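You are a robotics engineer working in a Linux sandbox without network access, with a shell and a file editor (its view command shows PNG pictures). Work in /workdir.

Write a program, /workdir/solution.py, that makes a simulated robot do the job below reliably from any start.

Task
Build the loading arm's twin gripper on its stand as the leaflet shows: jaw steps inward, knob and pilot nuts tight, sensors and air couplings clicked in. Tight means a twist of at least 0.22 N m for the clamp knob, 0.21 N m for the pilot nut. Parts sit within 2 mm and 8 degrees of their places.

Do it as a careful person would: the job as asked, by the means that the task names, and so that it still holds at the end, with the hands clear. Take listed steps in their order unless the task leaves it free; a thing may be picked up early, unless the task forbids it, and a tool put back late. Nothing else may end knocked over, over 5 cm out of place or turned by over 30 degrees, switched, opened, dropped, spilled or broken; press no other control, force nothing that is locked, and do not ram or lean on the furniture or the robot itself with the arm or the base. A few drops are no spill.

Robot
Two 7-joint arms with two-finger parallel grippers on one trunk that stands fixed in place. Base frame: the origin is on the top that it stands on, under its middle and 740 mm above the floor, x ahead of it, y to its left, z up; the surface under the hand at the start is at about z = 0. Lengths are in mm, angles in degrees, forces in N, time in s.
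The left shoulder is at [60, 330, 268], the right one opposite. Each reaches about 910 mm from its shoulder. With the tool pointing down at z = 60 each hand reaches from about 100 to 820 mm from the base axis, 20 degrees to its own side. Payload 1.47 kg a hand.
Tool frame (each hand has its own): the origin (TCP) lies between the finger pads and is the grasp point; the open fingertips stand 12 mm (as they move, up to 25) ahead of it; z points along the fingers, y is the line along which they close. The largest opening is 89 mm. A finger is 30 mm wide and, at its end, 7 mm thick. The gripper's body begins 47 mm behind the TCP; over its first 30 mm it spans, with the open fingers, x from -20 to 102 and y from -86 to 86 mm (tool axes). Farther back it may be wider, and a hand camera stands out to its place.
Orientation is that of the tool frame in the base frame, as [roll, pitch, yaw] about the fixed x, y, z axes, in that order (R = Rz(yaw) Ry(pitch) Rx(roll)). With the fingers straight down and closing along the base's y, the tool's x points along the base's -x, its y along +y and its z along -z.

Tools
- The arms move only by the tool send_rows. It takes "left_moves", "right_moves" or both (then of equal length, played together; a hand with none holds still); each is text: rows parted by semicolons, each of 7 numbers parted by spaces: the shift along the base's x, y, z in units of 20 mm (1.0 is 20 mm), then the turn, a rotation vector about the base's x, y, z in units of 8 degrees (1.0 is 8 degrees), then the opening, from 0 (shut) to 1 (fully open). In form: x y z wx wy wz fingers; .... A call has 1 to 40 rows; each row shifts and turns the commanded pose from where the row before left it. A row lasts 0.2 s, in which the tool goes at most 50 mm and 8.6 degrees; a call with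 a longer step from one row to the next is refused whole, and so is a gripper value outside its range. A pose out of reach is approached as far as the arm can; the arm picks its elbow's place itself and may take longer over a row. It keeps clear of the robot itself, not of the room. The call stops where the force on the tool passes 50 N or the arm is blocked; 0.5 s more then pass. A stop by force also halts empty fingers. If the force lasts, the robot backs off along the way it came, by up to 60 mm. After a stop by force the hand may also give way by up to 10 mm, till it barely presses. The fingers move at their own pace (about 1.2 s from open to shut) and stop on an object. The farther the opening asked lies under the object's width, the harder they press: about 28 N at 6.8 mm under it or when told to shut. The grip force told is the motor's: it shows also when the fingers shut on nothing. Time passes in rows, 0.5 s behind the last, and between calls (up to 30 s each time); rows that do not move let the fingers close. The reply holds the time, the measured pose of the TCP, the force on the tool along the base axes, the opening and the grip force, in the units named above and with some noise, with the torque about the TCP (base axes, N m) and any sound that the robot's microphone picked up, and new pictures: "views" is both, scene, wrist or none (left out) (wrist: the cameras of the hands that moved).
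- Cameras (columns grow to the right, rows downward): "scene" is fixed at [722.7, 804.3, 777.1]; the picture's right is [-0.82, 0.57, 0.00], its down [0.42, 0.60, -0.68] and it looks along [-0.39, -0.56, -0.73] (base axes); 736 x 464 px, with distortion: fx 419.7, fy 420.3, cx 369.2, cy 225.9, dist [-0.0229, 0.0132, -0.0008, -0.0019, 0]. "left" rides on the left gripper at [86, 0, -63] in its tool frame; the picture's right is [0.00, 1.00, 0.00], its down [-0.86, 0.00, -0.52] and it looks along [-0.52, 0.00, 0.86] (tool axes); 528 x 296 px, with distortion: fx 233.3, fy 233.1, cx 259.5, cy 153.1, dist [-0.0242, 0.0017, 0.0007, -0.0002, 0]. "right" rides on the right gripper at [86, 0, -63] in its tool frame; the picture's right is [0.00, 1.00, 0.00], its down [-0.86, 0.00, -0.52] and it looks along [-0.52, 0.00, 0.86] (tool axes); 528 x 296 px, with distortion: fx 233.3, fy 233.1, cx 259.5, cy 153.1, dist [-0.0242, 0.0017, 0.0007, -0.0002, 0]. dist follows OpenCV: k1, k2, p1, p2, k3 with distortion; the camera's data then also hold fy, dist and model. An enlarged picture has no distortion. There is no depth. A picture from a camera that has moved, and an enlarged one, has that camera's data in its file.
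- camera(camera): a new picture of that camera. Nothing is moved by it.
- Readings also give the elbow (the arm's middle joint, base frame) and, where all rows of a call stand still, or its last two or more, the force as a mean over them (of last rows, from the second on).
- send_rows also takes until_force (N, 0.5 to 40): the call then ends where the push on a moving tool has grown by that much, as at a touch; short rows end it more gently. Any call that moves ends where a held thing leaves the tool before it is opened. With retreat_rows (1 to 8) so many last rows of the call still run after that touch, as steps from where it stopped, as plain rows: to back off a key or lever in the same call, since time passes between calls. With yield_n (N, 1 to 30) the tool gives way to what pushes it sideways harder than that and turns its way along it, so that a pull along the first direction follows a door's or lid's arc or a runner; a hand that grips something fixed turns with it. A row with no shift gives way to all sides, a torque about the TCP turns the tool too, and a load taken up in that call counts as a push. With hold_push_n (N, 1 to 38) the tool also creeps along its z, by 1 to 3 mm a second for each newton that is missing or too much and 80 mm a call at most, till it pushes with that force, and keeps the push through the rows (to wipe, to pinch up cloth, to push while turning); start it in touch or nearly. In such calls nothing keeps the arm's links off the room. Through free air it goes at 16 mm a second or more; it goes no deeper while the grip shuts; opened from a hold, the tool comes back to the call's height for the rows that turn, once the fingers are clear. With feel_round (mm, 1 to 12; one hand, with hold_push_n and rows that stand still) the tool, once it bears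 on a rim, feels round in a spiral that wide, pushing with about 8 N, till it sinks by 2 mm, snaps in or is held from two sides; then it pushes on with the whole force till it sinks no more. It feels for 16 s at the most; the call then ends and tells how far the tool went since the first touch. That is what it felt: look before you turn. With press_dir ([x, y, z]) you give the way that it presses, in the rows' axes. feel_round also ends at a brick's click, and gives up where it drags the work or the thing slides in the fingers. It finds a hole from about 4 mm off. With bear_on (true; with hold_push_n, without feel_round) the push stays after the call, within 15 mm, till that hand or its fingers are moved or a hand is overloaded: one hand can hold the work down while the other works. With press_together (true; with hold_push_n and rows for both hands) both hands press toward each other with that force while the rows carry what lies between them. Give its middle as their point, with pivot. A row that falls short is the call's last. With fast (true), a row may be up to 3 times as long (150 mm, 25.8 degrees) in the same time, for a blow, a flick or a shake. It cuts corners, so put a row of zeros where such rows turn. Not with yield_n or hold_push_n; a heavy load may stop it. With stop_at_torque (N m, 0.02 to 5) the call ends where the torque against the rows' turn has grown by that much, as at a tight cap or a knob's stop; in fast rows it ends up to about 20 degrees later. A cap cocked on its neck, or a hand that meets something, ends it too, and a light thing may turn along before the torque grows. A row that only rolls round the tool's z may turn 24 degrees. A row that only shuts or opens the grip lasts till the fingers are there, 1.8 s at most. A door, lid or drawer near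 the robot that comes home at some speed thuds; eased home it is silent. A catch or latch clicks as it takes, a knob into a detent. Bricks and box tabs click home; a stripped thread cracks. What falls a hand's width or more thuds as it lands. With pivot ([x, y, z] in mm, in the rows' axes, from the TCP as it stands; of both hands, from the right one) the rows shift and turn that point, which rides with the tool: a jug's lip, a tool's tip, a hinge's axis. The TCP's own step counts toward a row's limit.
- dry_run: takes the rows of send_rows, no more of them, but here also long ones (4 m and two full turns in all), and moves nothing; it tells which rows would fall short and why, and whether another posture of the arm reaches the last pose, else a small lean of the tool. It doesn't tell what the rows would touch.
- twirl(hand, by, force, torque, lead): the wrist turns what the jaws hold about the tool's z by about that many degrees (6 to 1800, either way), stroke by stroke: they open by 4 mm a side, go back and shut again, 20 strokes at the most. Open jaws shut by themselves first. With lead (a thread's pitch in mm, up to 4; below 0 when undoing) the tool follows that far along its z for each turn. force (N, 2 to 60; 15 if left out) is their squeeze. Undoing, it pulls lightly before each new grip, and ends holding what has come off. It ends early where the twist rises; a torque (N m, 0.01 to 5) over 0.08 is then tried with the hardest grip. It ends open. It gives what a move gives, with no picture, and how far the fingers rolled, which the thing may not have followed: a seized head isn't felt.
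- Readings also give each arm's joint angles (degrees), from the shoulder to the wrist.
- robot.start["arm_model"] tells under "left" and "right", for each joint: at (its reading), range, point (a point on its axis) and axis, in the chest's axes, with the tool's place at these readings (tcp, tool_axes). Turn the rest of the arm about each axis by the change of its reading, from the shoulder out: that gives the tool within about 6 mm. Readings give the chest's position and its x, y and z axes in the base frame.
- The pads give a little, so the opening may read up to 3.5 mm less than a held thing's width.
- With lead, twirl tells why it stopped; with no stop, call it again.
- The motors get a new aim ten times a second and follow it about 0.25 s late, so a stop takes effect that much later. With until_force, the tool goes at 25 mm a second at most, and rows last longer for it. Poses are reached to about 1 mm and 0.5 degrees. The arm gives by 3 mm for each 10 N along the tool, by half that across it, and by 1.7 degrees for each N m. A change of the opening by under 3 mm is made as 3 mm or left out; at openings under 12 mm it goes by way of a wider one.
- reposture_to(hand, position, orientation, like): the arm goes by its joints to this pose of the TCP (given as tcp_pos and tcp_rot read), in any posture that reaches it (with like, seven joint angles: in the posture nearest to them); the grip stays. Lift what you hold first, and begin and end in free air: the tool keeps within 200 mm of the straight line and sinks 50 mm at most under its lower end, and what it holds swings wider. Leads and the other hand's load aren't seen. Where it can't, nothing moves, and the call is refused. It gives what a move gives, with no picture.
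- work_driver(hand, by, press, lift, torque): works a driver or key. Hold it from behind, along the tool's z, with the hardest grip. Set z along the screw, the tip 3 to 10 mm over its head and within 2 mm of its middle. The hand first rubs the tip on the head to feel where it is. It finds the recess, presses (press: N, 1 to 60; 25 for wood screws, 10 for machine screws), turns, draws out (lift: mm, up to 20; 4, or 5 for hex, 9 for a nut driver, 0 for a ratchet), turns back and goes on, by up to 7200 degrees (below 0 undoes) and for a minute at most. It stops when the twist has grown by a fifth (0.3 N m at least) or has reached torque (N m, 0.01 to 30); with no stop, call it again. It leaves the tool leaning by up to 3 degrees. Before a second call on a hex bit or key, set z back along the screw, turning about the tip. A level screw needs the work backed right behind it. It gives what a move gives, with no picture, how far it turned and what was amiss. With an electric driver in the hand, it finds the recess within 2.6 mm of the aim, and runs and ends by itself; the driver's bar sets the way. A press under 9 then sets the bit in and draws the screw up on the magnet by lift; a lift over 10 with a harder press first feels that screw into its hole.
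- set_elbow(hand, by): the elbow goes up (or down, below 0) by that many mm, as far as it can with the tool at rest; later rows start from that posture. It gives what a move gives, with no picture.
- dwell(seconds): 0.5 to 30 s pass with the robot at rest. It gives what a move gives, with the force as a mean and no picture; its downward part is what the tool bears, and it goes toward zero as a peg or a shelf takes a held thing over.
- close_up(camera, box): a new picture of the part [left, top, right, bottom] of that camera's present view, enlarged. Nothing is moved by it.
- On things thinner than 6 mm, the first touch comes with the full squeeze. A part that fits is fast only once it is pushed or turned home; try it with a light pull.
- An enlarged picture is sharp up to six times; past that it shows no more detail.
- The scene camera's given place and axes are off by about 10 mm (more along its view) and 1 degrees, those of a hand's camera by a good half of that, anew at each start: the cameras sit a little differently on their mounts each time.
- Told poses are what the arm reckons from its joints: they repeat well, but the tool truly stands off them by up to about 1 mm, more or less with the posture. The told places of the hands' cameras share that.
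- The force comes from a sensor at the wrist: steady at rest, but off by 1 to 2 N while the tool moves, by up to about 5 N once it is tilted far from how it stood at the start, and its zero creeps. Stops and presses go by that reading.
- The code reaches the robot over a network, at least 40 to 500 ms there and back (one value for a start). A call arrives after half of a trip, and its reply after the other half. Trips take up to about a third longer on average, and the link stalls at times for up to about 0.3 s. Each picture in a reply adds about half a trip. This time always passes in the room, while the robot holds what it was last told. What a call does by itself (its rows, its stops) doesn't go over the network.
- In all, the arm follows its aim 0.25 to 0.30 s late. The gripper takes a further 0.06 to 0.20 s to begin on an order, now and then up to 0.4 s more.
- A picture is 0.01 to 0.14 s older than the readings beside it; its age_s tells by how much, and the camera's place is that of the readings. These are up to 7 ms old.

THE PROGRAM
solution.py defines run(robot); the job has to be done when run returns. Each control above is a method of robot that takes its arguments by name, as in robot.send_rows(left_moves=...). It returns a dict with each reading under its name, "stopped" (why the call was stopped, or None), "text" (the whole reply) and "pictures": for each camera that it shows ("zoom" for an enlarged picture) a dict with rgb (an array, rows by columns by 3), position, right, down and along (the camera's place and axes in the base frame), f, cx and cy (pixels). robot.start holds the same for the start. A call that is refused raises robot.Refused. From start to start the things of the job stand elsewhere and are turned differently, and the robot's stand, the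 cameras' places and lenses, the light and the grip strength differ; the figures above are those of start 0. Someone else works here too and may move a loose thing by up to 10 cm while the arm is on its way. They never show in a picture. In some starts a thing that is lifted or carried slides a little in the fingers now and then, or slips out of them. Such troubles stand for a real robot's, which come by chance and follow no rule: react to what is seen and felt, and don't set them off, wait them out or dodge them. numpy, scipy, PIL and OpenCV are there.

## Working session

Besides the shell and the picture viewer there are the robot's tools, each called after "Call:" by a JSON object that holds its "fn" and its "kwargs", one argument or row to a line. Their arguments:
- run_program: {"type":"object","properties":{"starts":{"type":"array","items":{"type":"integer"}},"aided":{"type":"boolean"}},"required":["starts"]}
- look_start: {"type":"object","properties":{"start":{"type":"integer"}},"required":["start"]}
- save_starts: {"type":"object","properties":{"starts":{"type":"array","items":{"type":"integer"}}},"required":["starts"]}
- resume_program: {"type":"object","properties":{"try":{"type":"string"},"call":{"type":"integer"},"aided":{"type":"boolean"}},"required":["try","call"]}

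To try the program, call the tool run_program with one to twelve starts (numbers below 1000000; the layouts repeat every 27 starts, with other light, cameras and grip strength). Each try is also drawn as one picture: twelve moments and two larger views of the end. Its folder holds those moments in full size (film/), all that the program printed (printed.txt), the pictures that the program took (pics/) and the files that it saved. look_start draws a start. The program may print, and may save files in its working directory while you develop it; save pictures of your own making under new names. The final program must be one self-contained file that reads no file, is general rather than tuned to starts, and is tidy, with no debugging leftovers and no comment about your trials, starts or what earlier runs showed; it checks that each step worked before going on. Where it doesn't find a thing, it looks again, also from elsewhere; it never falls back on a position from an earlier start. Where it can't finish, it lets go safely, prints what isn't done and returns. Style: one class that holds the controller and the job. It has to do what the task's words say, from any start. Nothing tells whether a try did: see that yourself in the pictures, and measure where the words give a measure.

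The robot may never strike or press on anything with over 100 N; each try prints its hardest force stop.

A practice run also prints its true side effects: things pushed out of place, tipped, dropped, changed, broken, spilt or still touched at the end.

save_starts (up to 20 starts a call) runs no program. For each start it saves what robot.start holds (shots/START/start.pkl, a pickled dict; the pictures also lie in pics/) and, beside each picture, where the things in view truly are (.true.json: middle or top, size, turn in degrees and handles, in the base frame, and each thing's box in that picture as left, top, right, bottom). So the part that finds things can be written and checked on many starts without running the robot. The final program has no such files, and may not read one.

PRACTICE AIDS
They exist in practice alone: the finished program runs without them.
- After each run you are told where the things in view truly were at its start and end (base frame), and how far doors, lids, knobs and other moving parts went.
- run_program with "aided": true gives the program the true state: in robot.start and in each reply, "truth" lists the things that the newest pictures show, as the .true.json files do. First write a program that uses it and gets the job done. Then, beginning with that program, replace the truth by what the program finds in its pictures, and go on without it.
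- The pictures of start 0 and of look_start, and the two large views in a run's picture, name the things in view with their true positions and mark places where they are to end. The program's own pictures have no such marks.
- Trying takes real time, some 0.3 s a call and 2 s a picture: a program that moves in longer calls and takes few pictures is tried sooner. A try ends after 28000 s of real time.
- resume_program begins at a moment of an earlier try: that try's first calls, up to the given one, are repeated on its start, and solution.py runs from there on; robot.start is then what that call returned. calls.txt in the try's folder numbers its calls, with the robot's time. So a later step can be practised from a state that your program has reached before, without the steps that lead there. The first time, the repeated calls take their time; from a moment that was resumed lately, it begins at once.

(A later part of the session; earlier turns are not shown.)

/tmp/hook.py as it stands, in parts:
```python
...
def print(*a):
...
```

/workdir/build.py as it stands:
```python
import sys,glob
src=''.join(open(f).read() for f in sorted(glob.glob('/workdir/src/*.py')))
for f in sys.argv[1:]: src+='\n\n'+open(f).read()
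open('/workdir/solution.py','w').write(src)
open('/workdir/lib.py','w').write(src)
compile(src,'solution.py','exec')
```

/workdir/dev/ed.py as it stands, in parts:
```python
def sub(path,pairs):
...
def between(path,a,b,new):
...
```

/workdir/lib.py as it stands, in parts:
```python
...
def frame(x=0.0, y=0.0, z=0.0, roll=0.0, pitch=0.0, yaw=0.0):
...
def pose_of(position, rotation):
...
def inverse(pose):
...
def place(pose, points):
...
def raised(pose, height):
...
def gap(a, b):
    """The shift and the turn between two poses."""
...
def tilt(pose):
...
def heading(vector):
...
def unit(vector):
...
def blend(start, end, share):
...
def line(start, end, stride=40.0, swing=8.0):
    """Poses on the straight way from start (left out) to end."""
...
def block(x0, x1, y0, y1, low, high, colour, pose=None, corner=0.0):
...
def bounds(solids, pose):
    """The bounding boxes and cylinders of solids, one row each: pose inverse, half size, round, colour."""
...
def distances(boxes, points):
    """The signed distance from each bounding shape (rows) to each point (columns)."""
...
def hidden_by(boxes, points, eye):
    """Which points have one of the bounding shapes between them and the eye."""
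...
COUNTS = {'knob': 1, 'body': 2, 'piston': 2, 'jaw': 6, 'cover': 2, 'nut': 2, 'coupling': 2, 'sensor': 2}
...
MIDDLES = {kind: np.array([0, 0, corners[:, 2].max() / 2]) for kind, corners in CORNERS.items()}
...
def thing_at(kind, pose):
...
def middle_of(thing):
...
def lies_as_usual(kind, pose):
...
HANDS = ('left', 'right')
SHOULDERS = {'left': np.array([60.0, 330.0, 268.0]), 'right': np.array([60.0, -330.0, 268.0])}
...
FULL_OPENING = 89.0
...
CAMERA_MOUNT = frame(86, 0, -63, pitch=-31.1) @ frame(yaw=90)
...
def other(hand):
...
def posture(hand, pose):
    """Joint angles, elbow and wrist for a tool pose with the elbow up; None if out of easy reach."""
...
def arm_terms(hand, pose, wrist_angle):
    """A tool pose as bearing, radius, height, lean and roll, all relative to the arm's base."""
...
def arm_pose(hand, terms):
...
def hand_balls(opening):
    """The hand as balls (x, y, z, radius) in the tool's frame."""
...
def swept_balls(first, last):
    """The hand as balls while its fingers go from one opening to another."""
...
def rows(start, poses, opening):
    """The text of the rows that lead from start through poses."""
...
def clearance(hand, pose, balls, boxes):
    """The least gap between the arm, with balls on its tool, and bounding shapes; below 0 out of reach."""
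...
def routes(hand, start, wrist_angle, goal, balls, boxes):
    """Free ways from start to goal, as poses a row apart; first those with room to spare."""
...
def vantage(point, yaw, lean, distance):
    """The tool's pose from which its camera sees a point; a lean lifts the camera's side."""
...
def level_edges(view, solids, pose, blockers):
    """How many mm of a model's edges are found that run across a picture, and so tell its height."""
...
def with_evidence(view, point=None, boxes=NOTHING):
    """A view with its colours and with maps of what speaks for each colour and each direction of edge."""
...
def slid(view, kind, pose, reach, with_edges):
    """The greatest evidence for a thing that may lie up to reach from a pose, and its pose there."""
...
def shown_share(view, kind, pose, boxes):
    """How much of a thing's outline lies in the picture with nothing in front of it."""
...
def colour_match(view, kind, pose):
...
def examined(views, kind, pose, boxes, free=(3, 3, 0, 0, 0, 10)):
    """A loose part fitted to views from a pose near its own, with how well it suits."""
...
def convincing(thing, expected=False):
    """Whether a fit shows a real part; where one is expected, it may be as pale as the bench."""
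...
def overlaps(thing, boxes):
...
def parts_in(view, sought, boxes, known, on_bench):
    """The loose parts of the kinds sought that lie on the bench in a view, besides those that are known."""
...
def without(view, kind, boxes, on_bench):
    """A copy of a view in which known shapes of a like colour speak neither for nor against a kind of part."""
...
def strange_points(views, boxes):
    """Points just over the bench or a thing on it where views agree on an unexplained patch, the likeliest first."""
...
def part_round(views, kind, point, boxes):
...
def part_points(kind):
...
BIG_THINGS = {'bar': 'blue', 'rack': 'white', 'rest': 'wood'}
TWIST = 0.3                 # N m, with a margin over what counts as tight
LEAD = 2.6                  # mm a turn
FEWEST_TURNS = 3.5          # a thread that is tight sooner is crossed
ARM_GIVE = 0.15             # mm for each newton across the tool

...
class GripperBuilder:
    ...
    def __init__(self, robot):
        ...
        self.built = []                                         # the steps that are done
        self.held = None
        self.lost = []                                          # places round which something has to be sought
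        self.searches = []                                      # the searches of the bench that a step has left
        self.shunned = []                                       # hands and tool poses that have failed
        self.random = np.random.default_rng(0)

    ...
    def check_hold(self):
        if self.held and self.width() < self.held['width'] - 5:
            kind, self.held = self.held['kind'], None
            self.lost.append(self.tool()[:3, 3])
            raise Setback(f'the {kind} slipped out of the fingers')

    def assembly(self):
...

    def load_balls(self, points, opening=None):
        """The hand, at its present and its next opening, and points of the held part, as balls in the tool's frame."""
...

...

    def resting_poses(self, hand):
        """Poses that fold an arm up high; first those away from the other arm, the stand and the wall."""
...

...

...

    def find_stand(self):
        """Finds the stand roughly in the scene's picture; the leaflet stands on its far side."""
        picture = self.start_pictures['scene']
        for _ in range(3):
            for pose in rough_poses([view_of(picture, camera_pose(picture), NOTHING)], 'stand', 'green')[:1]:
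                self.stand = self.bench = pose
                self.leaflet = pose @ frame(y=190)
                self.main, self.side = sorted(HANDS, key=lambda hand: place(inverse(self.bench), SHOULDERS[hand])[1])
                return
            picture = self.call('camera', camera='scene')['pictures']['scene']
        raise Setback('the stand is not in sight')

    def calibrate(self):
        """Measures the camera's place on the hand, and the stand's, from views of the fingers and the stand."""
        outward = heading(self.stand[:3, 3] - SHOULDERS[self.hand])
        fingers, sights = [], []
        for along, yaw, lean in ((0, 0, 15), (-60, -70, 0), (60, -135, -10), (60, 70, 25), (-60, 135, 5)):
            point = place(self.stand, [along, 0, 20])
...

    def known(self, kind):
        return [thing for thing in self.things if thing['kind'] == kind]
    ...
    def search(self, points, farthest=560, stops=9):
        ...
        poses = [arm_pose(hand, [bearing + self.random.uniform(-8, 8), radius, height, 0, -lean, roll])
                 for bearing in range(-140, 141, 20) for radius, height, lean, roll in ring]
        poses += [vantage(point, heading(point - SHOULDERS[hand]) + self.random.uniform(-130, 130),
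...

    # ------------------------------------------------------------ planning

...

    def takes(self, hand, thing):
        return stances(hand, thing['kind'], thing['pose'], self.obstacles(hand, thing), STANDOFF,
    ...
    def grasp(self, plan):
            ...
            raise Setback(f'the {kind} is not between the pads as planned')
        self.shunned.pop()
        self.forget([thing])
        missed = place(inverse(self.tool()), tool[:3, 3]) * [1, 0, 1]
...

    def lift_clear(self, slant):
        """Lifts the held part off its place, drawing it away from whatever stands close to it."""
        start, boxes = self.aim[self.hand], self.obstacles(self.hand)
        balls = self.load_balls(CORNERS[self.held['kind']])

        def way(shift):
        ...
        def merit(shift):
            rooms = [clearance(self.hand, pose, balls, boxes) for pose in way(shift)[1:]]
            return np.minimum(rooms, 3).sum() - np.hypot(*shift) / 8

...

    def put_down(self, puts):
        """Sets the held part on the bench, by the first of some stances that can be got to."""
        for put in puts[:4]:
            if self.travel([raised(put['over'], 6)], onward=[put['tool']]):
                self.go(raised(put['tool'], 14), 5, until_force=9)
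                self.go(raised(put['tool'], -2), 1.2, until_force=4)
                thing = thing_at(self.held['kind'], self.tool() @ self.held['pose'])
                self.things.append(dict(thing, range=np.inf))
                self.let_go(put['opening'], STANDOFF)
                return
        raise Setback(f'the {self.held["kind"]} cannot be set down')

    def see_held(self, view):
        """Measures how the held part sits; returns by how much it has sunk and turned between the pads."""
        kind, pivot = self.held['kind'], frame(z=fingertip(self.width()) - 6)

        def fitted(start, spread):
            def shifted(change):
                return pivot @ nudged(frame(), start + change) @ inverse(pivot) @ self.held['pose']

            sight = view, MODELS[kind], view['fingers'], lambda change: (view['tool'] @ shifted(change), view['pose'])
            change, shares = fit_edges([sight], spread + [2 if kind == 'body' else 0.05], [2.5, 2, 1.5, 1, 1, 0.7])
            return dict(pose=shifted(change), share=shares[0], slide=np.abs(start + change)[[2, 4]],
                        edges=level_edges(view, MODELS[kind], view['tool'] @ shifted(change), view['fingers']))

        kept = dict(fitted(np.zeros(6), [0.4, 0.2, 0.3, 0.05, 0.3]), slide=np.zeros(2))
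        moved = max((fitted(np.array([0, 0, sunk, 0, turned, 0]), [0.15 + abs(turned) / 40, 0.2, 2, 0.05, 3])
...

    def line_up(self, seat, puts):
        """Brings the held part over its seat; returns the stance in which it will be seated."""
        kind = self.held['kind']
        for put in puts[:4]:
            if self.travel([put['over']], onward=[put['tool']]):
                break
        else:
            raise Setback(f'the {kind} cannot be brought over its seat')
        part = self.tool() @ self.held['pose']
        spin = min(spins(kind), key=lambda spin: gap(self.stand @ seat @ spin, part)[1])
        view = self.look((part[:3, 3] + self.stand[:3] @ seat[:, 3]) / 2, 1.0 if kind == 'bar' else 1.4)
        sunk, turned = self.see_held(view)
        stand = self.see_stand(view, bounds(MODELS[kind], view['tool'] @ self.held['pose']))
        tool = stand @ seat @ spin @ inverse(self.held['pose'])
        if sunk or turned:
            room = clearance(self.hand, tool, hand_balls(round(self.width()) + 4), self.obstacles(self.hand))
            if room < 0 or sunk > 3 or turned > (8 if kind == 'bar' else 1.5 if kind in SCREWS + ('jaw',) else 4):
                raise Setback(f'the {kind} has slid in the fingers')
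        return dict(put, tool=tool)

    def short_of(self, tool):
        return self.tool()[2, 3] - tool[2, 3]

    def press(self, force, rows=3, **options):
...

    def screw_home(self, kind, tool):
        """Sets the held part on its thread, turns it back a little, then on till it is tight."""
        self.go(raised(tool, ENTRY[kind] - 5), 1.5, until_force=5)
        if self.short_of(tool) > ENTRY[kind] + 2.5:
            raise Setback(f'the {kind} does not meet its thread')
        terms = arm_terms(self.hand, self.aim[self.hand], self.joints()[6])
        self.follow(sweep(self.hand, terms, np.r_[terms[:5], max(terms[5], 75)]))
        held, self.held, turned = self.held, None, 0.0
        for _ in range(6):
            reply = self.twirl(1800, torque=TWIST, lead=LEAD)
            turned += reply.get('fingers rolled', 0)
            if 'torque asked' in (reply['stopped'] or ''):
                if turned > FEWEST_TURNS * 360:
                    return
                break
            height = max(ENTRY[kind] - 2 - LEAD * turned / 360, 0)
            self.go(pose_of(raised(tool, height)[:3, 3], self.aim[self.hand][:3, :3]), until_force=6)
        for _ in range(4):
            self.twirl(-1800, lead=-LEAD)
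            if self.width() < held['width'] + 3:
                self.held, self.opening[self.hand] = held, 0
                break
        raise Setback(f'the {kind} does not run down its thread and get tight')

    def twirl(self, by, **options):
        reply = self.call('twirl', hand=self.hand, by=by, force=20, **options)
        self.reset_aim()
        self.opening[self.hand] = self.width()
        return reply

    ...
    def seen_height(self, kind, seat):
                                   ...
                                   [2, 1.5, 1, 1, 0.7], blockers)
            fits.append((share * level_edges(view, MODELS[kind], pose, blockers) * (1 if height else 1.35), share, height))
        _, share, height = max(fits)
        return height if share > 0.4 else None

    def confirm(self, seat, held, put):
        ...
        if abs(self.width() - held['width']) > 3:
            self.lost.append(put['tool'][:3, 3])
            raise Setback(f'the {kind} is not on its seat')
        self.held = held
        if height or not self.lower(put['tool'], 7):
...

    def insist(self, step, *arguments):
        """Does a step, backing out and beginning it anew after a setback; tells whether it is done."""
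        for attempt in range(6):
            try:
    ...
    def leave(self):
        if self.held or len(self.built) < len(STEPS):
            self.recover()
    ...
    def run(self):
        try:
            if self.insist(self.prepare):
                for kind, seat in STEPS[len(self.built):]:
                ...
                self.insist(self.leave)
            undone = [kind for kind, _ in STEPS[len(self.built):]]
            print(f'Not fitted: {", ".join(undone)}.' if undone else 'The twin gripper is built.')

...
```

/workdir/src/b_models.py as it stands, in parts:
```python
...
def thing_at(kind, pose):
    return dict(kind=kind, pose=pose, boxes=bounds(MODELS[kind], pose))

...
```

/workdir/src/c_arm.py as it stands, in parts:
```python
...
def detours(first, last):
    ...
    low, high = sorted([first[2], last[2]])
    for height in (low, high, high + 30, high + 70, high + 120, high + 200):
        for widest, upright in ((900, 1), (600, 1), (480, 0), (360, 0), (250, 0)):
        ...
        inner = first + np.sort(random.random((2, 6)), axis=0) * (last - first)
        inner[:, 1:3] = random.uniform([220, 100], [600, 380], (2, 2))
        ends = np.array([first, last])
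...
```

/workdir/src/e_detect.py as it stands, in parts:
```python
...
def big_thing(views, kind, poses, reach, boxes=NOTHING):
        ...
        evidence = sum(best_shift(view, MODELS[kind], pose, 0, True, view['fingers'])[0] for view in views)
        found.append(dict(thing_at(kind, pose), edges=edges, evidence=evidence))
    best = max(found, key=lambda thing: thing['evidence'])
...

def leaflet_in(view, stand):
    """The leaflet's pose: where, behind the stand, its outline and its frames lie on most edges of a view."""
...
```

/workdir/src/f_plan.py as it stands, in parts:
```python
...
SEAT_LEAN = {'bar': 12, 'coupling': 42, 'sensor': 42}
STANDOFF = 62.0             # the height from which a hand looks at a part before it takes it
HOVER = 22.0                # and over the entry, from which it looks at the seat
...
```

```bash
cd /workdir && cat dev/ed.py && cat > /tmp/e1.py <<'EOF'
from ed import *
sub(P,[
("""TWIST = 0.3                 # N m, with a margin over what counts as tight
LEAD = 2.6                  # mm a turn
""","""TWIST = 0.3                 # N m, with a margin over what counts as tight
THREAD_TOP = 11.8           # how far over its seat a nut or knob is let go, just clear of its thread
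LEAD = 1.5                  # mm a turn
"""),
("""        self.held = None
        self.lost = []                                          # places round which something has to be sought
""","""        self.held = None
        self.slipped_at = None                                  # where a part has just left the fingers
        self.lost = []                                          # places round which something has to be sought
"""),
("""        if self.held and self.width() < self.held['width'] - 5:
            kind, self.held = self.held['kind'], None
            self.lost.append(self.tool()[:3, 3])
            raise Setback(f'the {kind} slipped out of the fingers')
""","""        if self.held and self.width() < max(self.held['width'] - 5, self.held['width'] / 2):
            self.lose(self.held['kind'], 'slipped out of the fingers')

    def lose(self, kind, how):
        self.held, self.slipped_at = None, self.tool()[:3, 3]
        self.lost.append(self.slipped_at)
        raise Setback(f'the {kind} {how}')
"""),
])
between(P,"    def load_balls(","    def resting_poses(",'''    def load_balls(self, points, opening):
        """The hand and points of the held part, as balls in the tool's frame."""
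        load = place(self.held['pose'], points) if self.held else np.zeros((0, 3))
        return np.vstack([hand_balls(round(opening)), np.c_[load, np.zeros(len(load))]])

    def meets_itself(self, poses, opening):
        """Whether the robot would stop on a way to keep clear of its own body."""
        moves = rows(self.aim[self.hand], poses[::-(len(poses) // 40 + 1)][::-1], min(opening, FULL_OPENING))
        return 'would meet' in self.call('dry_run', **{f'{self.hand}_moves': moves})['text']

    def travel(self, goals, opening=None, onward=()):
        """Takes the hand by a free way to the first goal that it can get to and go on from; tells whether it did."""
        hand, start = self.hand, self.aim[self.hand]
        bar_known = self.built or self.known('bar') or self.held
        unseen = bounds([block(-2000, 2000, -2000, 2000, -50, 47 if bar_known else 110, 'white')], frame())
        boxes = np.vstack([self.obstacles(hand), unseen])

        def fingers_can_move(pose):
            return (opening is None or abs(opening - self.width()) < 3
                    or clearance(hand, pose, swept_balls(self.width(), opening), boxes) > 3)

        early = fingers_can_move(start)
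        on_the_way = opening if opening and early else self.width()
        balls = self.load_balls(self.held and part_points(self.held['kind']), on_the_way)
        for goal in (goal for goal in goals if early or fingers_can_move(goal)):
            ways = itertools.islice(routes(hand, self.aim[hand], self.joints()[6], goal, balls, boxes), 0, 12, 4)
            poses = next((way for way in ways if not self.meets_itself([*way, *onward], on_the_way)), None)
            if poses:
                if early and not all(map(fingers_can_move, poses[:9])):
                    self.set_fingers(opening)
                if self.take_way(poses, opening if early else None):
                    if not early:
                        self.set_fingers(opening)
                    return True
        return False

    def take_way(self, poses, opening):
        """Follows a long way, at half the pace with a load, and keeps the elbow up where the arm's model has it."""
        for piece in np.array_split(poses, len(poses) // 18 + 1):
            if self.held:
                piece = [pose for a, b in zip([self.aim[self.hand], *piece], piece) for pose in (blend(a, b, 0.5), b)]
            self.arrivals[self.hand] = 0
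            arrived = self.follow(list(piece), opening)
            if abs(self.joints()[2]) > 25:
                self.call('set_elbow', hand=self.hand, by=250)
                self.reset_aim()
            if not arrived:
                return False
        return True

    def unwind(self, height, lean):
        """Turns the hand's camera away from its own arm, which leaves the wrist free both ways."""
        bearing, radius = arm_terms(self.hand, self.tool(), 0)[:2]
        goal = arm_pose(self.hand, [bearing, np.clip(radius, 260 + 3 * lean, 450), height, 0, -lean, 0])
        angles = Rotation.from_matrix(goal[:3, :3]).as_euler('xyz', degrees=True)
        self.call('reposture_to', hand=self.hand, position=goal[:3, 3].tolist(), orientation=angles.tolist(),
                  like=posture(self.hand, goal)[0].tolist())
        self.reset_aim()

''')
between(P,"    def find_stand(","    def calibrate(",'''    def find_stand(self):
        """Finds the stand roughly, shifting the arms till it shows; the leaflet stands on its far side."""
        pictures = [self.start_pictures[camera] for camera in ('scene', *HANDS)]
        for height, lean, least in ((345, 0, 0.7), (460, 25, 0.7), (520, 40, 0.7), (400, 10, 0.55), (345, 0, 0.3)):
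            for self.hand in HANDS:
                self.unwind(height, lean)
            for view in (view_of(picture, camera_pose(picture), NOTHING) for picture in pictures):
                for pose in rough_poses([view], 'stand', 'green', least=least):
                    self.stand = self.bench = pose
                    self.leaflet = pose @ frame(y=190)
                    self.main, self.side = sorted(HANDS, key=lambda hand: place(inverse(pose), SHOULDERS[hand])[1])
                    self.hand = self.side
                    return
            pictures = [self.call('camera', camera=camera)['pictures'][camera] for camera in ('scene', *HANDS)]
        raise Setback('the stand is not in sight')

''')
between(P,"    def known(","    # ------------------------------------------------------------ planning",'''    def known(self, *kinds):
        return [thing for thing in self.things if thing['kind'] in kinds]

    def to_fit(self):
        """The kinds of the parts that are still to be fitted, in their order."""
        return [kind for kind, _ in STEPS[len(self.built):]]

    def short_of_parts(self, kind):
        return sum(thing['sure'] for thing in self.known(kind)) < self.to_fit().count(kind)

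    def forget(self, things):
        self.things = [thing for thing in self.things if not any(thing is gone for gone in things)]

    def blockers(self):
        return np.vstack([self.fixtures()] + [thing['boxes'] for thing in self.known(*BIG_THINGS)])

    def certainties(self):
        """Bounding shapes of all that is known for sure."""
        return np.vstack([self.fixtures()] + [thing['boxes'] for thing in self.things if thing['sure']])

    def take_in_big_things(self, views):
        for kind, colour in BIG_THINGS.items():
            if not self.known(kind) and not (kind == 'bar' and self.built):
                for pose in rough_poses(views, kind, colour, self.blockers()):
                    thing = (big_thing(views, kind, lies_about(kind, pose), 18, self.blockers())
                             or kind == 'bar' and big_thing(views, kind, leans_about(pose), 24, self.blockers()))
                    if thing:
                        self.things.append(thing)
                        break

    def take_in(self, view, shown=0.8):
        """Brings the list of loose parts up to date with a view, where it shows them as well as any before."""
        boxes, eye = self.blockers(), view['pose'][:3, 3]
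        stale = [thing for thing in self.known(*COUNTS) if shown_share(view, thing['kind'], thing['pose'], boxes) > shown
                 and np.linalg.norm(thing['pose'][:3, 3] - eye) < max(250, 1.1 * thing['range'])]
        self.forget(stale)
        fresh = [dict(thing, sure=not self.built and lies_as_usual(thing['kind'], thing['pose']))
                 for thing in parts_in(view, self.to_fit(), boxes, self.known(*COUNTS), self.on_bench)
                 if thing['shown'] > 0.75]
        self.things += fresh
        for old in stale:
            rivals = [thing for thing in fresh if overlaps(old, thing['boxes']) or overlaps(thing, old['boxes'])]
            if old['studied'] or not rivals:
                again = examined([view], old['kind'], slid(view, old['kind'], old['pose'], 5, True)[1], boxes)
                if convincing(again, expected=True) and all(1.35 * again['evidence'] > rival['evidence']
                                                            for rival in rivals):
                    self.forget(rivals)
                    self.things.append(dict(again, sure=old['sure'], studied=old['studied']))
            for rival in rivals:
                if rival['kind'] == old['kind'] and (old['studied'] or abs(tilt(rival['pose']) - tilt(old['pose'])) < 10):
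                    rival.update(sure=old['sure'] or rival['sure'], studied=old['studied'])
        for kind in COUNTS:
            if not self.short_of_parts(kind):
                self.forget([thing for thing in self.known(kind) if not thing['sure']])

    def probe(self, views, kind):
        """Notes unexplained patches of a missing part's colour, which may show it leaning or lying on something."""
        boxes = self.certainties()
        views = [without(with_evidence(view, boxes=boxes), kind, boxes, self.on_bench) for view in views]
        guesses = [part_round(views, kind, point, boxes) or thing_at(kind, frame(*point - MIDDLES[kind]))
                   for point in itertools.islice(strange_points(views, boxes), 6)]
        for guess in sorted(guesses, key=lambda thing: -thing['edges'])[:3]:
            if all(np.linalg.norm(middle_of(guess) - middle_of(thing)) > 30 for thing in self.known(kind)):
                self.things.append(guess)

    def search(self, points, farthest=560, stops=9):
        """Looks over points of the bench from as few poses as will show them, and takes in what it sees."""
        hand, boxes = self.hand, self.obstacles(self.hand)
        ring = ((260, 280, 0, 0), (260, 280, 25, 0), (400, 280, 18, 0), (520, 260, 18, 0), (620, 260, 30, 0),
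                (700, 280, 45, 0), (300, 260, 10, 90), (300, 260, 10, -90))
        poses = [arm_pose(hand, [bearing + self.random.uniform(-8, 8), radius, height, 0, -lean, roll])
                 for bearing in range(-120, 121, 20) for radius, height, lean, roll in ring]
        poses += [vantage(point, heading(point - SHOULDERS[hand]) + self.random.uniform(-130, 130),
                          self.random.uniform(-5, 20), self.random.uniform(0.6, 0.8) * farthest)
                  for point in self.random.choice(points, 60)]
        poses = [pose for pose in poses if clearance(hand, pose, hand_balls(FULL_OPENING), boxes) > 25]
        covers = np.array([in_sight(pose, points, farthest, boxes) for pose in poses]).reshape(-1, len(points))
        views = []
        while len(views) < 2 * stops and len(poses) and covers.sum(1).max() > len(points) / 120:
            best = np.argmax(covers.sum(1) / [1200 + gap(pose, self.aim[hand])[0] for pose in poses])
            if self.travel([poses[best]], FULL_OPENING):
                covers &= ~covers[best]
                views += [self.look(zoom=1.5, middle=corner) for corner in ((0, 0), (1000, 0))]
            covers[best] = False
        self.take_in_big_things(views)
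        for view in views:
            self.take_in(with_evidence(view, boxes=boxes))
        kind = self.to_fit()[0]
        if kind in COUNTS and sum(thing['sure'] or thing['edges'] > CLEAR_FIT
                                  for thing in self.known(kind)) < self.to_fit().count(kind):
            self.probe(views, kind)

    def search_round(self, point):
        """Searches the bench and the stand round a point."""
        grid = np.array(list(itertools.product(range(-150, 151, 25), repeat=2)))
        points = np.c_[point[:2] + grid[np.hypot(*grid.T) <= 150], np.full(np.sum(np.hypot(*grid.T) <= 150), 10)]
        boxes = self.fixtures()
        for _ in range(10):
            points[distances(boxes, points).min(0) < 5, 2] += 10
        self.search(points[points[:, 2] < 110], 400, 3)

    def views_round(self, point):
        """Close views of a point from up to three sides, by the hand at work if it has room there."""
        for hand in (self.hand, other(self.hand), self.hand):
            boxes = self.obstacles(hand)
            poses = [vantage(point, heading(point - SHOULDERS[hand]) + yaw, lean, distance) for yaw, lean, distance
                     in itertools.product(range(-150, 151, 30), (-15, 0, 20, 45), (175, 230, 310))]
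            poses = [pose for pose in poses if clearance(hand, pose, hand_balls(FULL_OPENING), boxes) > 12]
            if len(poses) > 8:
                break
        self.use(hand)
        sights = np.array([(pose @ CAMERA_MOUNT)[:3, 3] - point for pose in poses]).reshape(-1, 3)
        outline, boxes, views = point + 9 * np.vstack([np.eye(3), -np.eye(2, 3)]), self.certainties(), []
        merit = np.array([-np.linalg.norm(sight) / 4 - 80 * hidden_by(boxes, outline, point + sight).mean()
                          for sight in sights])
        for _ in range(min(len(poses), 7)):
            best = np.argmax(merit - [gap(pose, self.aim[hand])[1] / 20 for pose in poses])
            if len(views) < 3 and self.travel([poses[best]], FULL_OPENING):
                views.append(self.look(point, np.linalg.norm(sights[best]) / 85))
                merit -= 60 * np.exp(-(np.linalg.norm(unit(sights) - unit(sights[best]), axis=1) / 0.5) ** 2)
            merit[best] = -np.inf
        return views

    def study(self, thing):
        """Looks at a doubtful part from several sides, and puts in its place what is found there in any attitude."""
        kind, middle, boxes = thing['kind'], middle_of(thing), self.certainties()
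        views = [without(with_evidence(view, middle, boxes), kind, boxes, self.on_bench)
                 for view in self.views_round(middle)]
        points = [middle] + [point for point in itertools.islice(strange_points(views, boxes), 3)
                             if 8 < np.linalg.norm(point - middle) < 60]
        fits = [fit for fit in (part_round(views, kind, point, boxes) for point in points) if fit]
        self.forget([thing])
        if fits or thing['edges'] > CLEAR_FIT:
            found = max(fits or [thing], key=lambda fit: fit['evidence'])
            self.forget([near for near in self.known(*COUNTS) if overlaps(near, found['boxes'])])
            self.things.append(dict(found, sure=True, studied=True))

    def inspect(self, thing):
        """Looks closely at a thing and its neighbours; returns it as it lies now, or None if that is in doubt."""
        kind, middle = thing['kind'], middle_of(thing)
        view = self.look(middle, 1.0 if kind == 'bar' else 1.9)
        if kind == 'bar':
            self.forget([thing])
            self.things += filter(None, [big_thing([view], kind, [thing['pose']], 25, self.fixtures())])
        else:
            self.take_in(with_evidence(view, middle, self.blockers()), 0.6)
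        thing['sure'] = thing['studied']
        near = [found for found in self.known(kind) if np.linalg.norm(middle_of(found) - middle) < 12]
        if not near:
            self.lost.append(middle)
        return next((found for found in near if found['sure']), None)

''')
EOF
./py /tmp/e1.py
```

```text
def sub(path,pairs):
    path='/workdir/'+path;s=open(path).read()
    for a,b in pairs:
        assert s.count(a)==1,(s.count(a),a)
        s=s.replace(a,b)
    open(path,'w').write(s)
def between(path,a,b,new):
    path='/workdir/'+path;s=open(path).read();i=s.index(a);j=s.index(b,i) if b else len(s)
    open(path,'w').write(s[:i]+new+s[j:])
P='src/m_controller.py'
```

```bash
cd /workdir && cat > /tmp/e2.py <<'EOF'
from ed import *
sub(P,[("for bearing in range(-120, 121, 20)","for bearing in range(-140, 141, 20)"),
("ARM_GIVE = 0.15 ","CLEAR_FIT = 0.55            # the share of a model's edges that leaves no doubt about a part\nARM_GIVE = 0.15 "),
("""        grid = np.array(list(itertools.product(range(-150, 151, 25), repeat=2)))
        points = np.c_[point[:2] + grid[np.hypot(*grid.T) <= 150], np.full(np.sum(np.hypot(*grid.T) <= 150), 10)]
        boxes = self.fixtures()
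""","""        points = np.array([(point[0] + x, point[1] + y, 10)
                           for x, y in itertools.product(range(-150, 151, 25), repeat=2) if np.hypot(x, y) <= 150])
        boxes = self.fixtures()
"""),
])
between(P,"    def takes(","    def lift_clear(",'''    def takes(self, hand, thing, bias=True):
        return stances(hand, thing['kind'], thing['pose'], self.obstacles(hand, thing), STANDOFF, skew=35,
                       bias=self.bias(hand), slants=(0, 0.6, -0.6))

    def seatings(self, kind, seat):
        return stances(self.main, kind, self.stand @ seat, self.obstacles(self.main), ENTRY[kind] + HOVER,
                       SEAT_LEAN.get(kind, 1), 30 if kind == 'bar' else 8, self.bias(self.main, eager=False))

    def free_spots(self, hand, kind):
        """Clear places on the bench that both this hand and the main hand reach well, the best first."""
        points = self.bench_points(30)
        along, across, _ = place(inverse(self.bench), points).T
        room = distances(np.vstack([self.fixtures(), self.obstacles(hand), KEEP_OUT[hand]]), points).min(0)
        room -= np.abs(CORNERS[kind] - MIDDLES[kind]).max()
        away = {h: np.hypot(*(points - SHOULDERS[h])[:, :2].T) for h in HANDS}
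        merit = np.minimum(room, 80) - np.abs(away[self.main] - 420) / 8 - np.maximum(away[hand] - 500, 0) / 4
        merit += np.minimum(across + 100, 0) / 4
        merit[(room < 20) | (across < -220) | (np.abs(along) > 480)] = -np.inf
        spots = []
        while len(spots) < 5 and merit.max() > -np.inf:
            spots.append(points[merit.argmax()] * [1, 1, 0])
            merit[np.linalg.norm(points - spots[-1], axis=1) < 70] = -np.inf
        return spots

    def plan_move(self, hand, thing, seatings=None):
        """A plan to lay a thing down in the clear, from where it can get nearer to its seat if one is given; or None."""
        kind, takes, spots = thing['kind'], self.takes(hand, thing), self.free_spots(hand, thing['kind'])
        boxes, main_boxes = self.obstacles(hand, thing), self.obstacles(self.main, thing)
        tipped = upset(kind, thing['pose'])

        def onward(goal):
            there = stances(self.main, kind, goal, main_boxes, STANDOFF)
            if lies_as_usual(kind, goal):
                return cheapest(kind, there, seatings)
            if upset(kind, goal) < tipped - 20:
                return dict(cost=60 + upset(kind, goal) / 3)
            better = (plan for way in ways_to_lay(kind, upset(kind, goal) - 20)
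                      for plan in moves(self.main, kind, there, way, spots[:3], main_boxes))
            return next((dict(cost=60 + plan['cost']) for plan in better), None)

        for way in ways_to_lay(kind):
            found = itertools.islice(moves(hand, kind, takes, way, spots, boxes), 24)
            plans = (dict(plan, thing=thing, cost=plan['cost'] + further['cost']) for plan in found
                     for further in [onward(plan['goal']) if seatings else dict(cost=0)] if further)
            best = min(itertools.islice(plans, 8), key=lambda plan: plan['cost'], default=None)
            if best:
                return best
        return None

    def plan_for(self, things, seatings):
        """The best plan to take one of some like parts to its seat or, failing that, to a better place; or None."""
        plans = [dict(plan, hand=self.main, thing=thing, goal=None) for thing in things
                 for plan in [cheapest(thing['kind'], self.takes(self.main, thing), seatings)] if plan]
        for hand, thing in itertools.product((self.hand, other(self.hand)), things):
            if all(plan['cost'] > (90 if plan['goal'] is None else 200) for plan in plans):
                plan = self.plan_move(hand, thing, seatings)
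                plans += [dict(plan, cost=plan['cost'] + 20)] if plan else []
        return min(plans, key=lambda plan: plan['cost'], default=None)

    def plan_room(self, things):
        """A plan to move a neighbour away from a part that cannot be taken; or None."""
        nears = [near for thing in things for near in self.known(*COUNTS)
                 if near is not thing and distances(thing['boxes'], middle_of(near)[None]).min() < 65]
        return next(filter(None, (self.plan_move(hand, near) for near in nears
                                  for hand in (self.hand, other(self.hand)))), None)

    def choose(self, kind, seat):
        """A plan for getting a part, first of all one that lies on the stand; while there is none, the hands search."""
        while True:
            doubtful = [thing for thing in self.known(kind) if not thing['sure']]
            if self.lost:
                self.search_round(self.lost.pop())
            elif doubtful and self.short_of_parts(kind):
                self.study(max(doubtful, key=lambda thing: thing['edges']))
            else:
                self.forget(doubtful)
                things, seatings, stand = self.known(kind), self.seatings(kind, seat), bounds(self.assembly(), self.stand)
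                strays = [thing for thing in things if distances(stand, place(thing['pose'], CORNERS[kind])).min() < 4]
                plan = self.plan_for(strays, seatings) or self.plan_for(things, seatings) or self.plan_room(things)
                if plan:
                    return plan
                if not self.searches:
                    raise Setback(f'no {kind} is found that can be taken')
                hand, farthest = self.searches.pop(0)
                self.use(hand)
                self.search(self.bench_points(40), farthest)

    # ------------------------------------------------------------ handling

    def approach(self, plan):
        """Brings a hand over a part and suits the plan to how it is seen to lie; returns the plan, or None."""
        self.use(plan['hand'])
        for _ in range(3):
            take, boxes = plan['take'], self.obstacles(self.hand)
            roomy = clearance(self.hand, take['over'], swept_balls(take['opening'], FULL_OPENING), boxes) > 6
            if not any(self.travel([take['over']], opening, [take['tool']])
                       for opening in [FULL_OPENING] * int(roomy) + [take['opening']]):
                self.travel(self.resting_poses(self.hand)[:3])
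                break
            thing = self.inspect(plan['thing'])
            if not thing:
                return None
            takes = self.takes(self.hand, thing)[1](plan['grip'])
            if not takes:
                break
            plan = dict(plan, thing=thing, take=takes[0])
            if np.less(gap(takes[0]['over'], self.tool()), (15, 25)).all():
                return plan
        self.shunned.append((self.hand, plan['take']['tool']))
        return None

    def fetch(self, kind, seat):
        """Gets a part into the main hand, held so that it can go to its seat; returns the stances there."""
        for _ in range(10):
            plan = self.approach(self.choose(kind, seat))
            if plan:
                self.grasp(plan)
                self.lift_clear((plan['take']['over'] - plan['take']['tool'])[:2, 3] / STANDOFF)
                if plan['goal'] is None:
                    return plan['puts']
                self.put_down([dict(put, goal=plan['goal']) for put in plan['puts']])
        raise Setback(f'no {kind} can be got')

    def regain(self, kind, seat):
        """Takes hold again of a part that has slipped onto its own seat; returns the stance there, or None."""
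        point, self.slipped_at = self.slipped_at, None
        if point is None or self.hand != self.main or np.hypot(*(point - self.stand[:3] @ seat[:, 3])[:2]) > 90:
            return None
        seatings = self.seatings(kind, seat)
        plan = cheapest(kind, seatings, seatings)
        put = plan and plan['take']
        if not put or not self.travel([raised(put['over'], 10)], put['opening'], [put['tool']]):
            return None
        height = self.seen_height(kind, seat)
        if height is None:
            return None
        self.grasp(dict(plan, thing=thing_at(kind, self.stand @ raised(seat, height)), goal=None,
                        take=dict(put, tool=raised(put['tool'], height))))
        self.lost.clear()
        return put

    def grasp(self, plan):
        """Comes down round a part and shuts the fingers on it."""
        thing, tool = plan['thing'], plan['take']['tool']
        kind, grip = thing['kind'], grips(thing['kind'])[plan['grip']]
        over = blend(plan['take']['over'], tool, 0.13)
        self.follow(line(self.aim[self.hand], over) + [over] * 4, plan['take']['opening'])
        self.go(tool, 5, until_force=7)
        around = gap(self.tool(), tool)[0] < 2.5
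        if around:
            self.set_fingers(0)
        narrowest = grip['width'] if plan['goal'] is None else min(hold[2] for hold in HOLDS[kind])
        if not around or not narrowest - 4 < self.width() < grip['width'] + 2.5:
            self.shunned.append((self.hand, tool))
            self.lost.append(middle_of(thing))
            thing.update(sure=kind == 'bar', studied=False)
            self.set_fingers(plan['take']['opening'])
            self.go(over, 10, until_force=15)
            raise Setback(f'the fingers do not get round the {kind} as planned')
        self.forget([thing])
        missed = place(inverse(self.tool()), tool[:3, 3]) * [1, 0, 1]
        self.held = dict(kind=kind, grip=grip, width=self.width(), origin=thing['pose'],
                         pose=frame(*missed) @ inverse(grip['pose']))

''')
sub(P,[("return np.minimum(rooms, 3).sum()","return np.clip(rooms, -2, 3).sum()"),
("        balls = self.load_balls(CORNERS[self.held['kind']])\n","        balls = self.load_balls(CORNERS[self.held['kind']], self.width())\n"),
("    def takes(self, hand, thing, bias=True):","    def takes(self, hand, thing):"),
])
between(P,"    def put_down(","    def see_held(",'''    def put_down(self, puts):
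        """Sets the held part on the bench, by the first of some stances that can be got to."""
        for put in itertools.islice(puts, 6):
            if self.travel([raised(put['over'], 6)], onward=[put['tool']]):
                self.go(raised(put['tool'], 14), 5, until_force=9)
                self.go(raised(put['tool'], -2), 1.2, until_force=4)
                self.things.append(dict(thing_at(self.held['kind'], put['goal']), sure=True))
                self.let_go(put['opening'], STANDOFF)
                return
        self.go(raised(self.aim[self.hand], 10 - self.tool()[2, 3]), 5, until_force=5)
        kind = self.held['kind']
        self.let_go(self.width() + 8, STANDOFF)
        self.lose(kind, 'cannot be set down as planned')

    def ways_down(self):
        """Stances in which the held part, as it sits in the fingers, is put back or laid on the bench."""
        kind, origin, boxes = self.held['kind'], self.held['origin'], self.obstacles(self.hand)
        goals = [origin] if kind == 'bar' or lies_as_usual(kind, origin) and origin[2, 3] < 9.5 else []
        goals += [rested(kind, frame(0, 0, 0, *way, yaw)[:3, :3], spot) for way in RESTING[kind]
                  for spot in self.free_spots(self.hand, kind) for yaw in range(0, period(kind, *way), 30)]
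        grip = dict(self.held['grip'], pose=inverse(self.held['pose']))
        for goal in goals:
            for put in stances(self.hand, kind, goal, boxes, STANDOFF, skew=30, choice=[grip])[1](0)[:2]:
                yield dict(put, goal=goal)

''')
between(P,"    def line_up(","    def short_of(",'''    def line_up(self, seat, puts):
        """Brings the held part to just over its seat; returns the stance in which it will be seated."""
        kind = self.held['kind']
        put = next((put for put in puts[:4] if self.travel([put['over']], onward=[put['tool']])), None)
        if not put:
            raise Setback(f'the {kind} cannot be brought over its seat')
        for _ in range(3):
            part = self.tool() @ self.held['pose']
            spin = min(spins(kind), key=lambda spin: gap(self.stand @ seat @ spin, part)[1])
            view = self.look((part[:3, 3] + self.stand[:3] @ seat[:, 3]) / 2, 1.0 if kind == 'bar' else 1.4)
            sunk, turned = self.see_held(view)
            stand = self.see_stand(view, bounds(MODELS[kind], view['tool'] @ self.held['pose']))
            tool = stand @ seat @ spin @ inverse(self.held['pose'])
            room = clearance(self.hand, tool, hand_balls(round(self.width()) + 4), self.obstacles(self.hand))
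            if (sunk or turned) and (room < 0 or sunk > 3 or turned > SLIDE_LIMIT.get(kind, 4)):
                break
            if turned < 6:
                self.go(raised(tool, ENTRY[kind] + 6), 8)
                return dict(put, tool=tool)
            self.go(raised(tool, ENTRY[kind] + HOVER), 8)
        raise Setback(f'the {kind} has slid in the fingers')

''')
between(P,"    def screw_home(","    def twirl(",'''    def screw_home(self, kind, tool):
        """Sets the held part on its thread and turns it on till it is tight; takes it off again if it does not get so."""
        self.go(raised(tool, THREAD_TOP), 1.5, until_force=5)
        if self.short_of(tool) > ENTRY[kind] + 2.5:
            raise Setback(f'the {kind} does not meet its thread')
        terms = arm_terms(self.hand, self.aim[self.hand], self.joints()[6])
        self.follow(sweep(self.hand, terms, np.r_[terms[:5], max(terms[5], 75)]))
        held, self.held, turns = self.held, None, 0.0
        for _ in range(6):
            reply = self.twirl(kind, 1800, torque=TWIST, lead=LEAD)
            turns += reply.get('fingers rolled', 0) / 360
            if 'torque asked' in (reply['stopped'] or ''):
                if turns > FEWEST_TURNS:
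                    return
                break
            height = max(THREAD_TOP - LEAD * turns, 1)
            self.go(pose_of(raised(tool, height)[:3, 3], self.aim[self.hand][:3, :3]), until_force=6)
        for _ in range(4):
            self.twirl(kind, -1800, lead=-LEAD)
            if self.width() < held['width'] + 3:
                self.held, self.opening[self.hand] = held, 0
                break
        raise Setback(f'the {kind} does not run down its thread and get tight')

''')
sub(P,[("""    def twirl(self, by, **options):
        reply = self.call('twirl', hand=self.hand, by=by, force=20, **options)
        self.reset_aim()
        self.opening[self.hand] = self.width()
""","""    def twirl(self, kind, by, **options):
        reply = self.call('twirl', hand=self.hand, by=by, force=20, **options)
        self.reset_aim()
        self.opening[self.hand] = self.width()
        if self.width() < 10:
            self.lose(kind, 'has come off its thread')
"""),
("""            fits.append((share * level_edges(view, MODELS[kind], pose, blockers) * (1 if height else 1.35), share, height))
        _, share, height = max(fits)
""","""            merit = share * level_edges(view, MODELS[kind], pose, blockers) * (1 if height else 1.35)
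            fits.append((merit, share, height and pose[2, 3] - stand[2] @ seat[:, 3]))
        _, share, height = max(fits)
"""),
("""            self.lost.append(put['tool'][:3, 3])
            raise Setback(f'the {kind} is not on its seat')
""","""            self.lose(kind, 'is not on its seat')
"""),
])
between(P,"        if self.held:\n            kind, boxes = self.held['kind'], self.obstacles(self.hand)\n            goals","    def insist(",'''        if self.held:
            self.put_down(self.ways_down())

    # ------------------------------------------------------------ the job

    def survey(self):
        """Measures the stand, and finds the leaflet and the parts."""
        self.use(self.main)
        self.find_leaflet()
        self.search(self.bench_points(40))

    def fit(self, kind, seat):
        """One step of the leaflet."""
        put = self.regain(kind, seat) or self.line_up(seat, self.fetch(kind, seat))
        held = self.held
        self.shunned.append((self.hand, put['tool']))
        home = (self.screw_home if kind in SCREWS else self.click_home if kind in PLUGS
                else self.slot_home if kind == 'jaw' else self.slide_home)
        home(kind, put['tool'])
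        self.let_go(max(put['opening'], self.width()), ENTRY[kind] + HOVER + 10)
        if kind not in SCREWS + PLUGS:
            self.confirm(seat, held, put)
        self.built.append((kind, seat))
        self.shunned.clear()
        if kind == 'bar':
            self.lost.append(held['origin'][:3, 3])

''')
sub(P,[("for attempt in range(6):","for attempt in range(10):"),
("            if self.insist(self.prepare):","            if self.insist(self.find_stand) and self.insist(self.survey):"),
("""            undone = [kind for kind, _ in STEPS[len(self.built):]]
            print(f'Not fitted: {", ".join(undone)}.' if undone else 'The twin gripper is built.')""",
"""            print(f'Not fitted: {", ".join(self.to_fit())}.' if self.to_fit() else 'The twin gripper is built.')"""),
("        if self.held or len(self.built) < len(STEPS):","        if self.to_fit():"),
])
sub('src/f_plan.py',[("STANDOFF = 62.0 ","SLIDE_LIMIT = {'bar': 26, 'knob': 1.5, 'nut': 1.5, 'jaw': 1.5}     # the turn in the fingers that a lean can make up for\nSTANDOFF = 62.0 ")])
sub('src/b_models.py',[("    return dict(kind=kind, pose=pose, boxes=bounds(MODELS[kind], pose))",
'''    """A thing as it is known: sure once its place is beyond doubt, studied once it has been seen from all round."""
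    return dict(kind=kind, pose=pose, boxes=bounds(MODELS[kind], pose), sure=False, studied=False, edges=0, range=np.inf)''')])
sub('src/e_detect.py',[("found.append(dict(thing_at(kind, pose), edges=edges, evidence=evidence))","found.append(dict(thing_at(kind, pose), sure=True, edges=edges, evidence=evidence))"),
('''def leaflet_in(''','''def leans_about(pose):
    """The poses to try for a bar that has fallen on other things."""
    return [pose @ frame(yaw=flip + turned) @ frame(z=height, roll=roll, pitch=pitch)
            for flip, turned, height, roll, pitch
            in itertools.product((0, 180), (-3, 3), (12, 25, 38), (0, -18, 18, -36, 36), (0, -6, 6))]


def leaflet_in(''')])
sub('src/c_arm.py',[("(low, high, high + 30, high + 70, high + 120, high + 200)","(low, high, high + 30, high + 70, high + 120, high + 200, high + 280, high + 360)"),
("random.uniform([220, 100], [600, 380], (2, 2))","random.uniform([220, 100], [600, max(380, high + 300)], (2, 2))")])
EOF
./py /tmp/e2.py && ./py build.py && cat > /tmp/t.py <<'EOF'
from vw import *
for n in range(20):
    s=pickle.load(open(f'shots/{n}/start.pkl','rb'))
    o=[]
    for h in HANDS:
        T=frame(*s[h+'_tcp_pos'],*s[h+'_tcp_rot']);b,r=arm_terms(h,T,0)[:2]
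        o+=[int(b),int(r),int(T[2,3]),all(posture(h,arm_pose(h,[b,np.clip(r,260+3*l,450),z,0,-l,0])) is not None for z,l in ((345,0),(460,25),(520,40),(400,10)))]
    print(n,o)
EOF
./py /tmp/t.py
```

```text
0 [18, 346, 337, True, 39, 557, 299, True]
1 [-38, 511, 312, True, -11, 378, 324, True]
2 [18, 373, 367, True, 48, 498, 355, True]
3 [-54, 445, 367, True, -15, 311, 351, True]
4 [-5, 336, 312, True, 36, 501, 313, True]
5 [6, 312, 330, True, 40, 531, 300, True]
6 [4, 375, 283, True, 41, 441, 332, True]
7 [-49, 501, 280, True, -16, 355, 310, True]
8 [19, 390, 342, True, 42, 447, 299, True]
9 [-28, 333, 362, True, 30, 352, 336, True]
10 [12, 386, 334, True, 31, 555, 302, True]
11 [18, 308, 366, True, 41, 534, 276, True]
12 [9, 350, 281, True, 47, 491, 288, True]
13 [-11, 324, 338, True, 38, 411, 318, True]
14 [-55, 455, 367, True, -25, 306, 360, True]
15 [-46, 576, 265, True, -24, 387, 283, True]
16 [-11, 326, 305, True, 38, 415, 352, True]
17 [33, 318, 315, True, 55, 457, 367, True]
18 [36, 378, 367, True, 40, 531, 321, True]
19 [8, 355, 291, True, 40, 527, 288, True]
```

```bash
cd /workdir && cat > /tmp/e3.py <<'EOF'
from ed import *
sub(P,[("        self.shunned.clear()\n","        self.shunned.pop()\n"),
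('''    def put_down(self, puts):
        """Sets the held part on the bench, by the first of some stances that can be got to."""
        for put in itertools.islice(puts, 6):
''','''    def put_down(self, puts=()):
        """Sets the held part on the bench by the first stance that can be got to; failing all, where it is."""
        for put in itertools.islice(itertools.chain(puts, self.ways_down()), 10):
'''),
("for put in plan['puts']])","for put in plan['puts'][:4]])"),
("self.put_down(self.ways_down())","self.put_down()"),
("""                    self.things.append(dict(again, sure=old['sure'], studied=old['studied']))
""","""                    self.things.append(dict(again, sure=old['sure'], studied=old['studied']))
                elif not rivals and old['studied'] and colour_match(view, old['kind'], old['pose']) > 0.2:
                    self.things.append(old)
"""),
])
EOF
./py /tmp/e3.py; ./py build.py; python3 -c "
import json;d=json.load(open('/workdir/shots/0/pics/'+sorted(__import__('os').listdir('/workdir/shots/0/pics'))[-1]));print(str(d)[:900])"; cat dev/vw.py; cat dev/t21.py
```

```text
{'time_s': 0.0, 'things': [{'name': 'carrier bar', 'centre': [445.0, 119.0, 55.0], 'size': [324.0, 58.0, 86.0], 'yaw': 43.0, 'tilt': 0, 'foot_top_z': [12.0, 98.0], 'box': [270, 179, 335, 282]}, {'name': 'gripper body', 'centre': [392.0, 383.0, 18.0], 'size': [65.0, 63.0, 36.0], 'yaw': 23.0, 'tilt': 0, 'foot_top_z': [0.0, 36.0], 'box': [370, 274, 400, 305]}, {'name': 'wedge piston', 'centre': [705.0, 358.0, 23.0], 'size': [21.0, 21.0, 45.0], 'yaw': -174.0, 'tilt': 0, 'foot_top_z': [0.0, 45.0], 'box': [236, 346, 252, 366]}, {'name': 'jaw cover', 'centre': [640.0, 296.0, 12.0], 'size': [48.0, 48.0, 24.0], 'yaw': 132.0, 'tilt': 0, 'foot_top_z': [0.0, 24.0], 'box': [251, 309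, 275, 331]}, {'name': 'stepped jaw', 'centre': [241.0, 255.0, 15.0], 'size': [26.0, 12.0, 29.0], 'yaw': -127.0, 'tilt': 0, 'foot_top_z': [0.0, 29.0], 'box': [402, 219, 408, 235]}, {'name': 'stepped jaw', 'centre': [366.0,
import pickle,glob,cv2,numpy as np
from lib import *
np.set_printoptions(precision=2,suppress=True,linewidth=200)
def load(run,pat='*'):
    return [dict(pickle.load(open(f,'rb')),file=f) for f in sorted(glob.glob(f'/workdir/runs/{run}/v??_{pat}.pkl'))]
def mk(d,lens=None):
    v=view_of(d['pic'],d['tool']@(d.get('mount',CAMERA_MOUNT) if lens is None else CAMERA_MOUNT@lens),bounds(finger_solids(d['opening'])+knuckle_solids(d['opening']),d['tool']));v.update(tool=d['tool'],opening=d['opening']);v['rgb']=d['pic']['rgb'];return v
def bgr(v,sc=1,g=.7):
    im=(255*(v['rgb'][:,:,::-1]/255.)**g).astype(np.uint8)
    return cv2.resize(im,None,fx=sc,fy=sc,interpolation=cv2.INTER_CUBIC) if sc!=1 else im.copy()
def draw(im,v,solids,pose,sc=1,col=(0,255,0),cam=None,block=None):
    cam=v['pose'] if cam is None else cam
    P,_=seen_edges(v,solids,pose,cam,np.zeros((0,16)) if block is None else block)
    for x,y in (pixels(v,place(inverse(cam)@pose,P))+.5)*sc-.5: cv2.circle(im,(int(x*16),int(y*16)),10,col,-1,cv2.LINE_AA,4)
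    return im
import json
KIND={'carrier bar':'bar','gripper body':'body','wedge piston':'piston','jaw cover':'cover','stepped jaw':'jaw','clamp knob':'knob','pilot nut':'nut','jaw sensor':'sensor','air coupling':'coupling'}
def truth(n):
    return [(KIND[t['name']],t) for t in json.load(open(f'/workdir/shots/{n%27}/pics/000_scene.true.json'))['things']]
def wl(run,n):
    d=pickle.load(open(f'/workdir/runs/{run}/w{n:04d}.pkl','rb'));d['pic']['rgb']=cv2.imdecode(d['pic']['png'],1)
    v=mk(d);v['d']=d;return v
def wn(run): return sorted(int(f[-8:-4]) for f in glob.glob(f'/workdir/runs/{run}/w0*.pkl')+glob.glob(f'/workdir/runs/{run}/w1*.pkl'))
def state(run,n): return pickle.load(open(f'/workdir/runs/{run}/state{n}.pk','rb'))
def show(v,things,sc=1,label=True):
    im=bgr(v,sc)
    for t in things:
        p=pixels(v,place(inverse(v['pose']),t['pose'][:3,3]))
        if -50<p[0]<v['image'].shape[1]+50 and -50<p[1]<v['image'].shape[0]+50 and place(inverse(v['pose']),t['pose'][:3,3])[2]>20:
            draw(im,v,MODELS[t['kind']],t['pose'],sc)
            if label: cv2.putText(im,'%s %.2f %.2f'%(t['kind'],t.get('edges',0),t.get('colour',0)),(int(p[0]*sc)-20,int(p[1]*sc)+20),0,.4,(255,0,255),1)
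    return im
# bench-only feasibility of transitions, with the contact area of the cheapest grip
from vw import *
import time
def area(kind,g):
    w=g['width'];tip=fingertip(w);out=[]
    P=np.array([(x,0,tip-z) for x in np.arange(-14.5,15) for z in np.arange(.5,38)])
    for s in(-1,1): out.append(within(MODELS[kind],place(g['pose'],P+[0,s*(w/2-1),0]),0).sum())
    return min(out)
for kind in COUNTS:
    t=time.time();G=grips(kind);C=np.array([g['cost'] for g in G]);print(kind,len(G),'%.1fs'%(time.time()-t))
    S=lambda way:stances('left',kind,rested(kind,frame(0,0,0,*way)[:3,:3],[400,200,0]),NOTHING,60)[0]
    for a in RESTING[kind][1:]:
        for b in ways_to_lay(kind,upset(kind,frame(0,0,0,*a))-20):
            tot=S(a)+S(b)+C;n=np.isfinite(tot).sum()
            if n:
                o=[]
                for i in np.argsort(tot)[:min(n,4)]: o.append('w%g c%d a%d L%d/%d'%(G[i]['width'],G[i]['cost'],area(kind,G[i]),10*S(a)[i]**.5,10*S(b)[i]**.5))
                print('  ',a,b,n,'; '.join(o))
            else: print('  ',a,b,'none')
```

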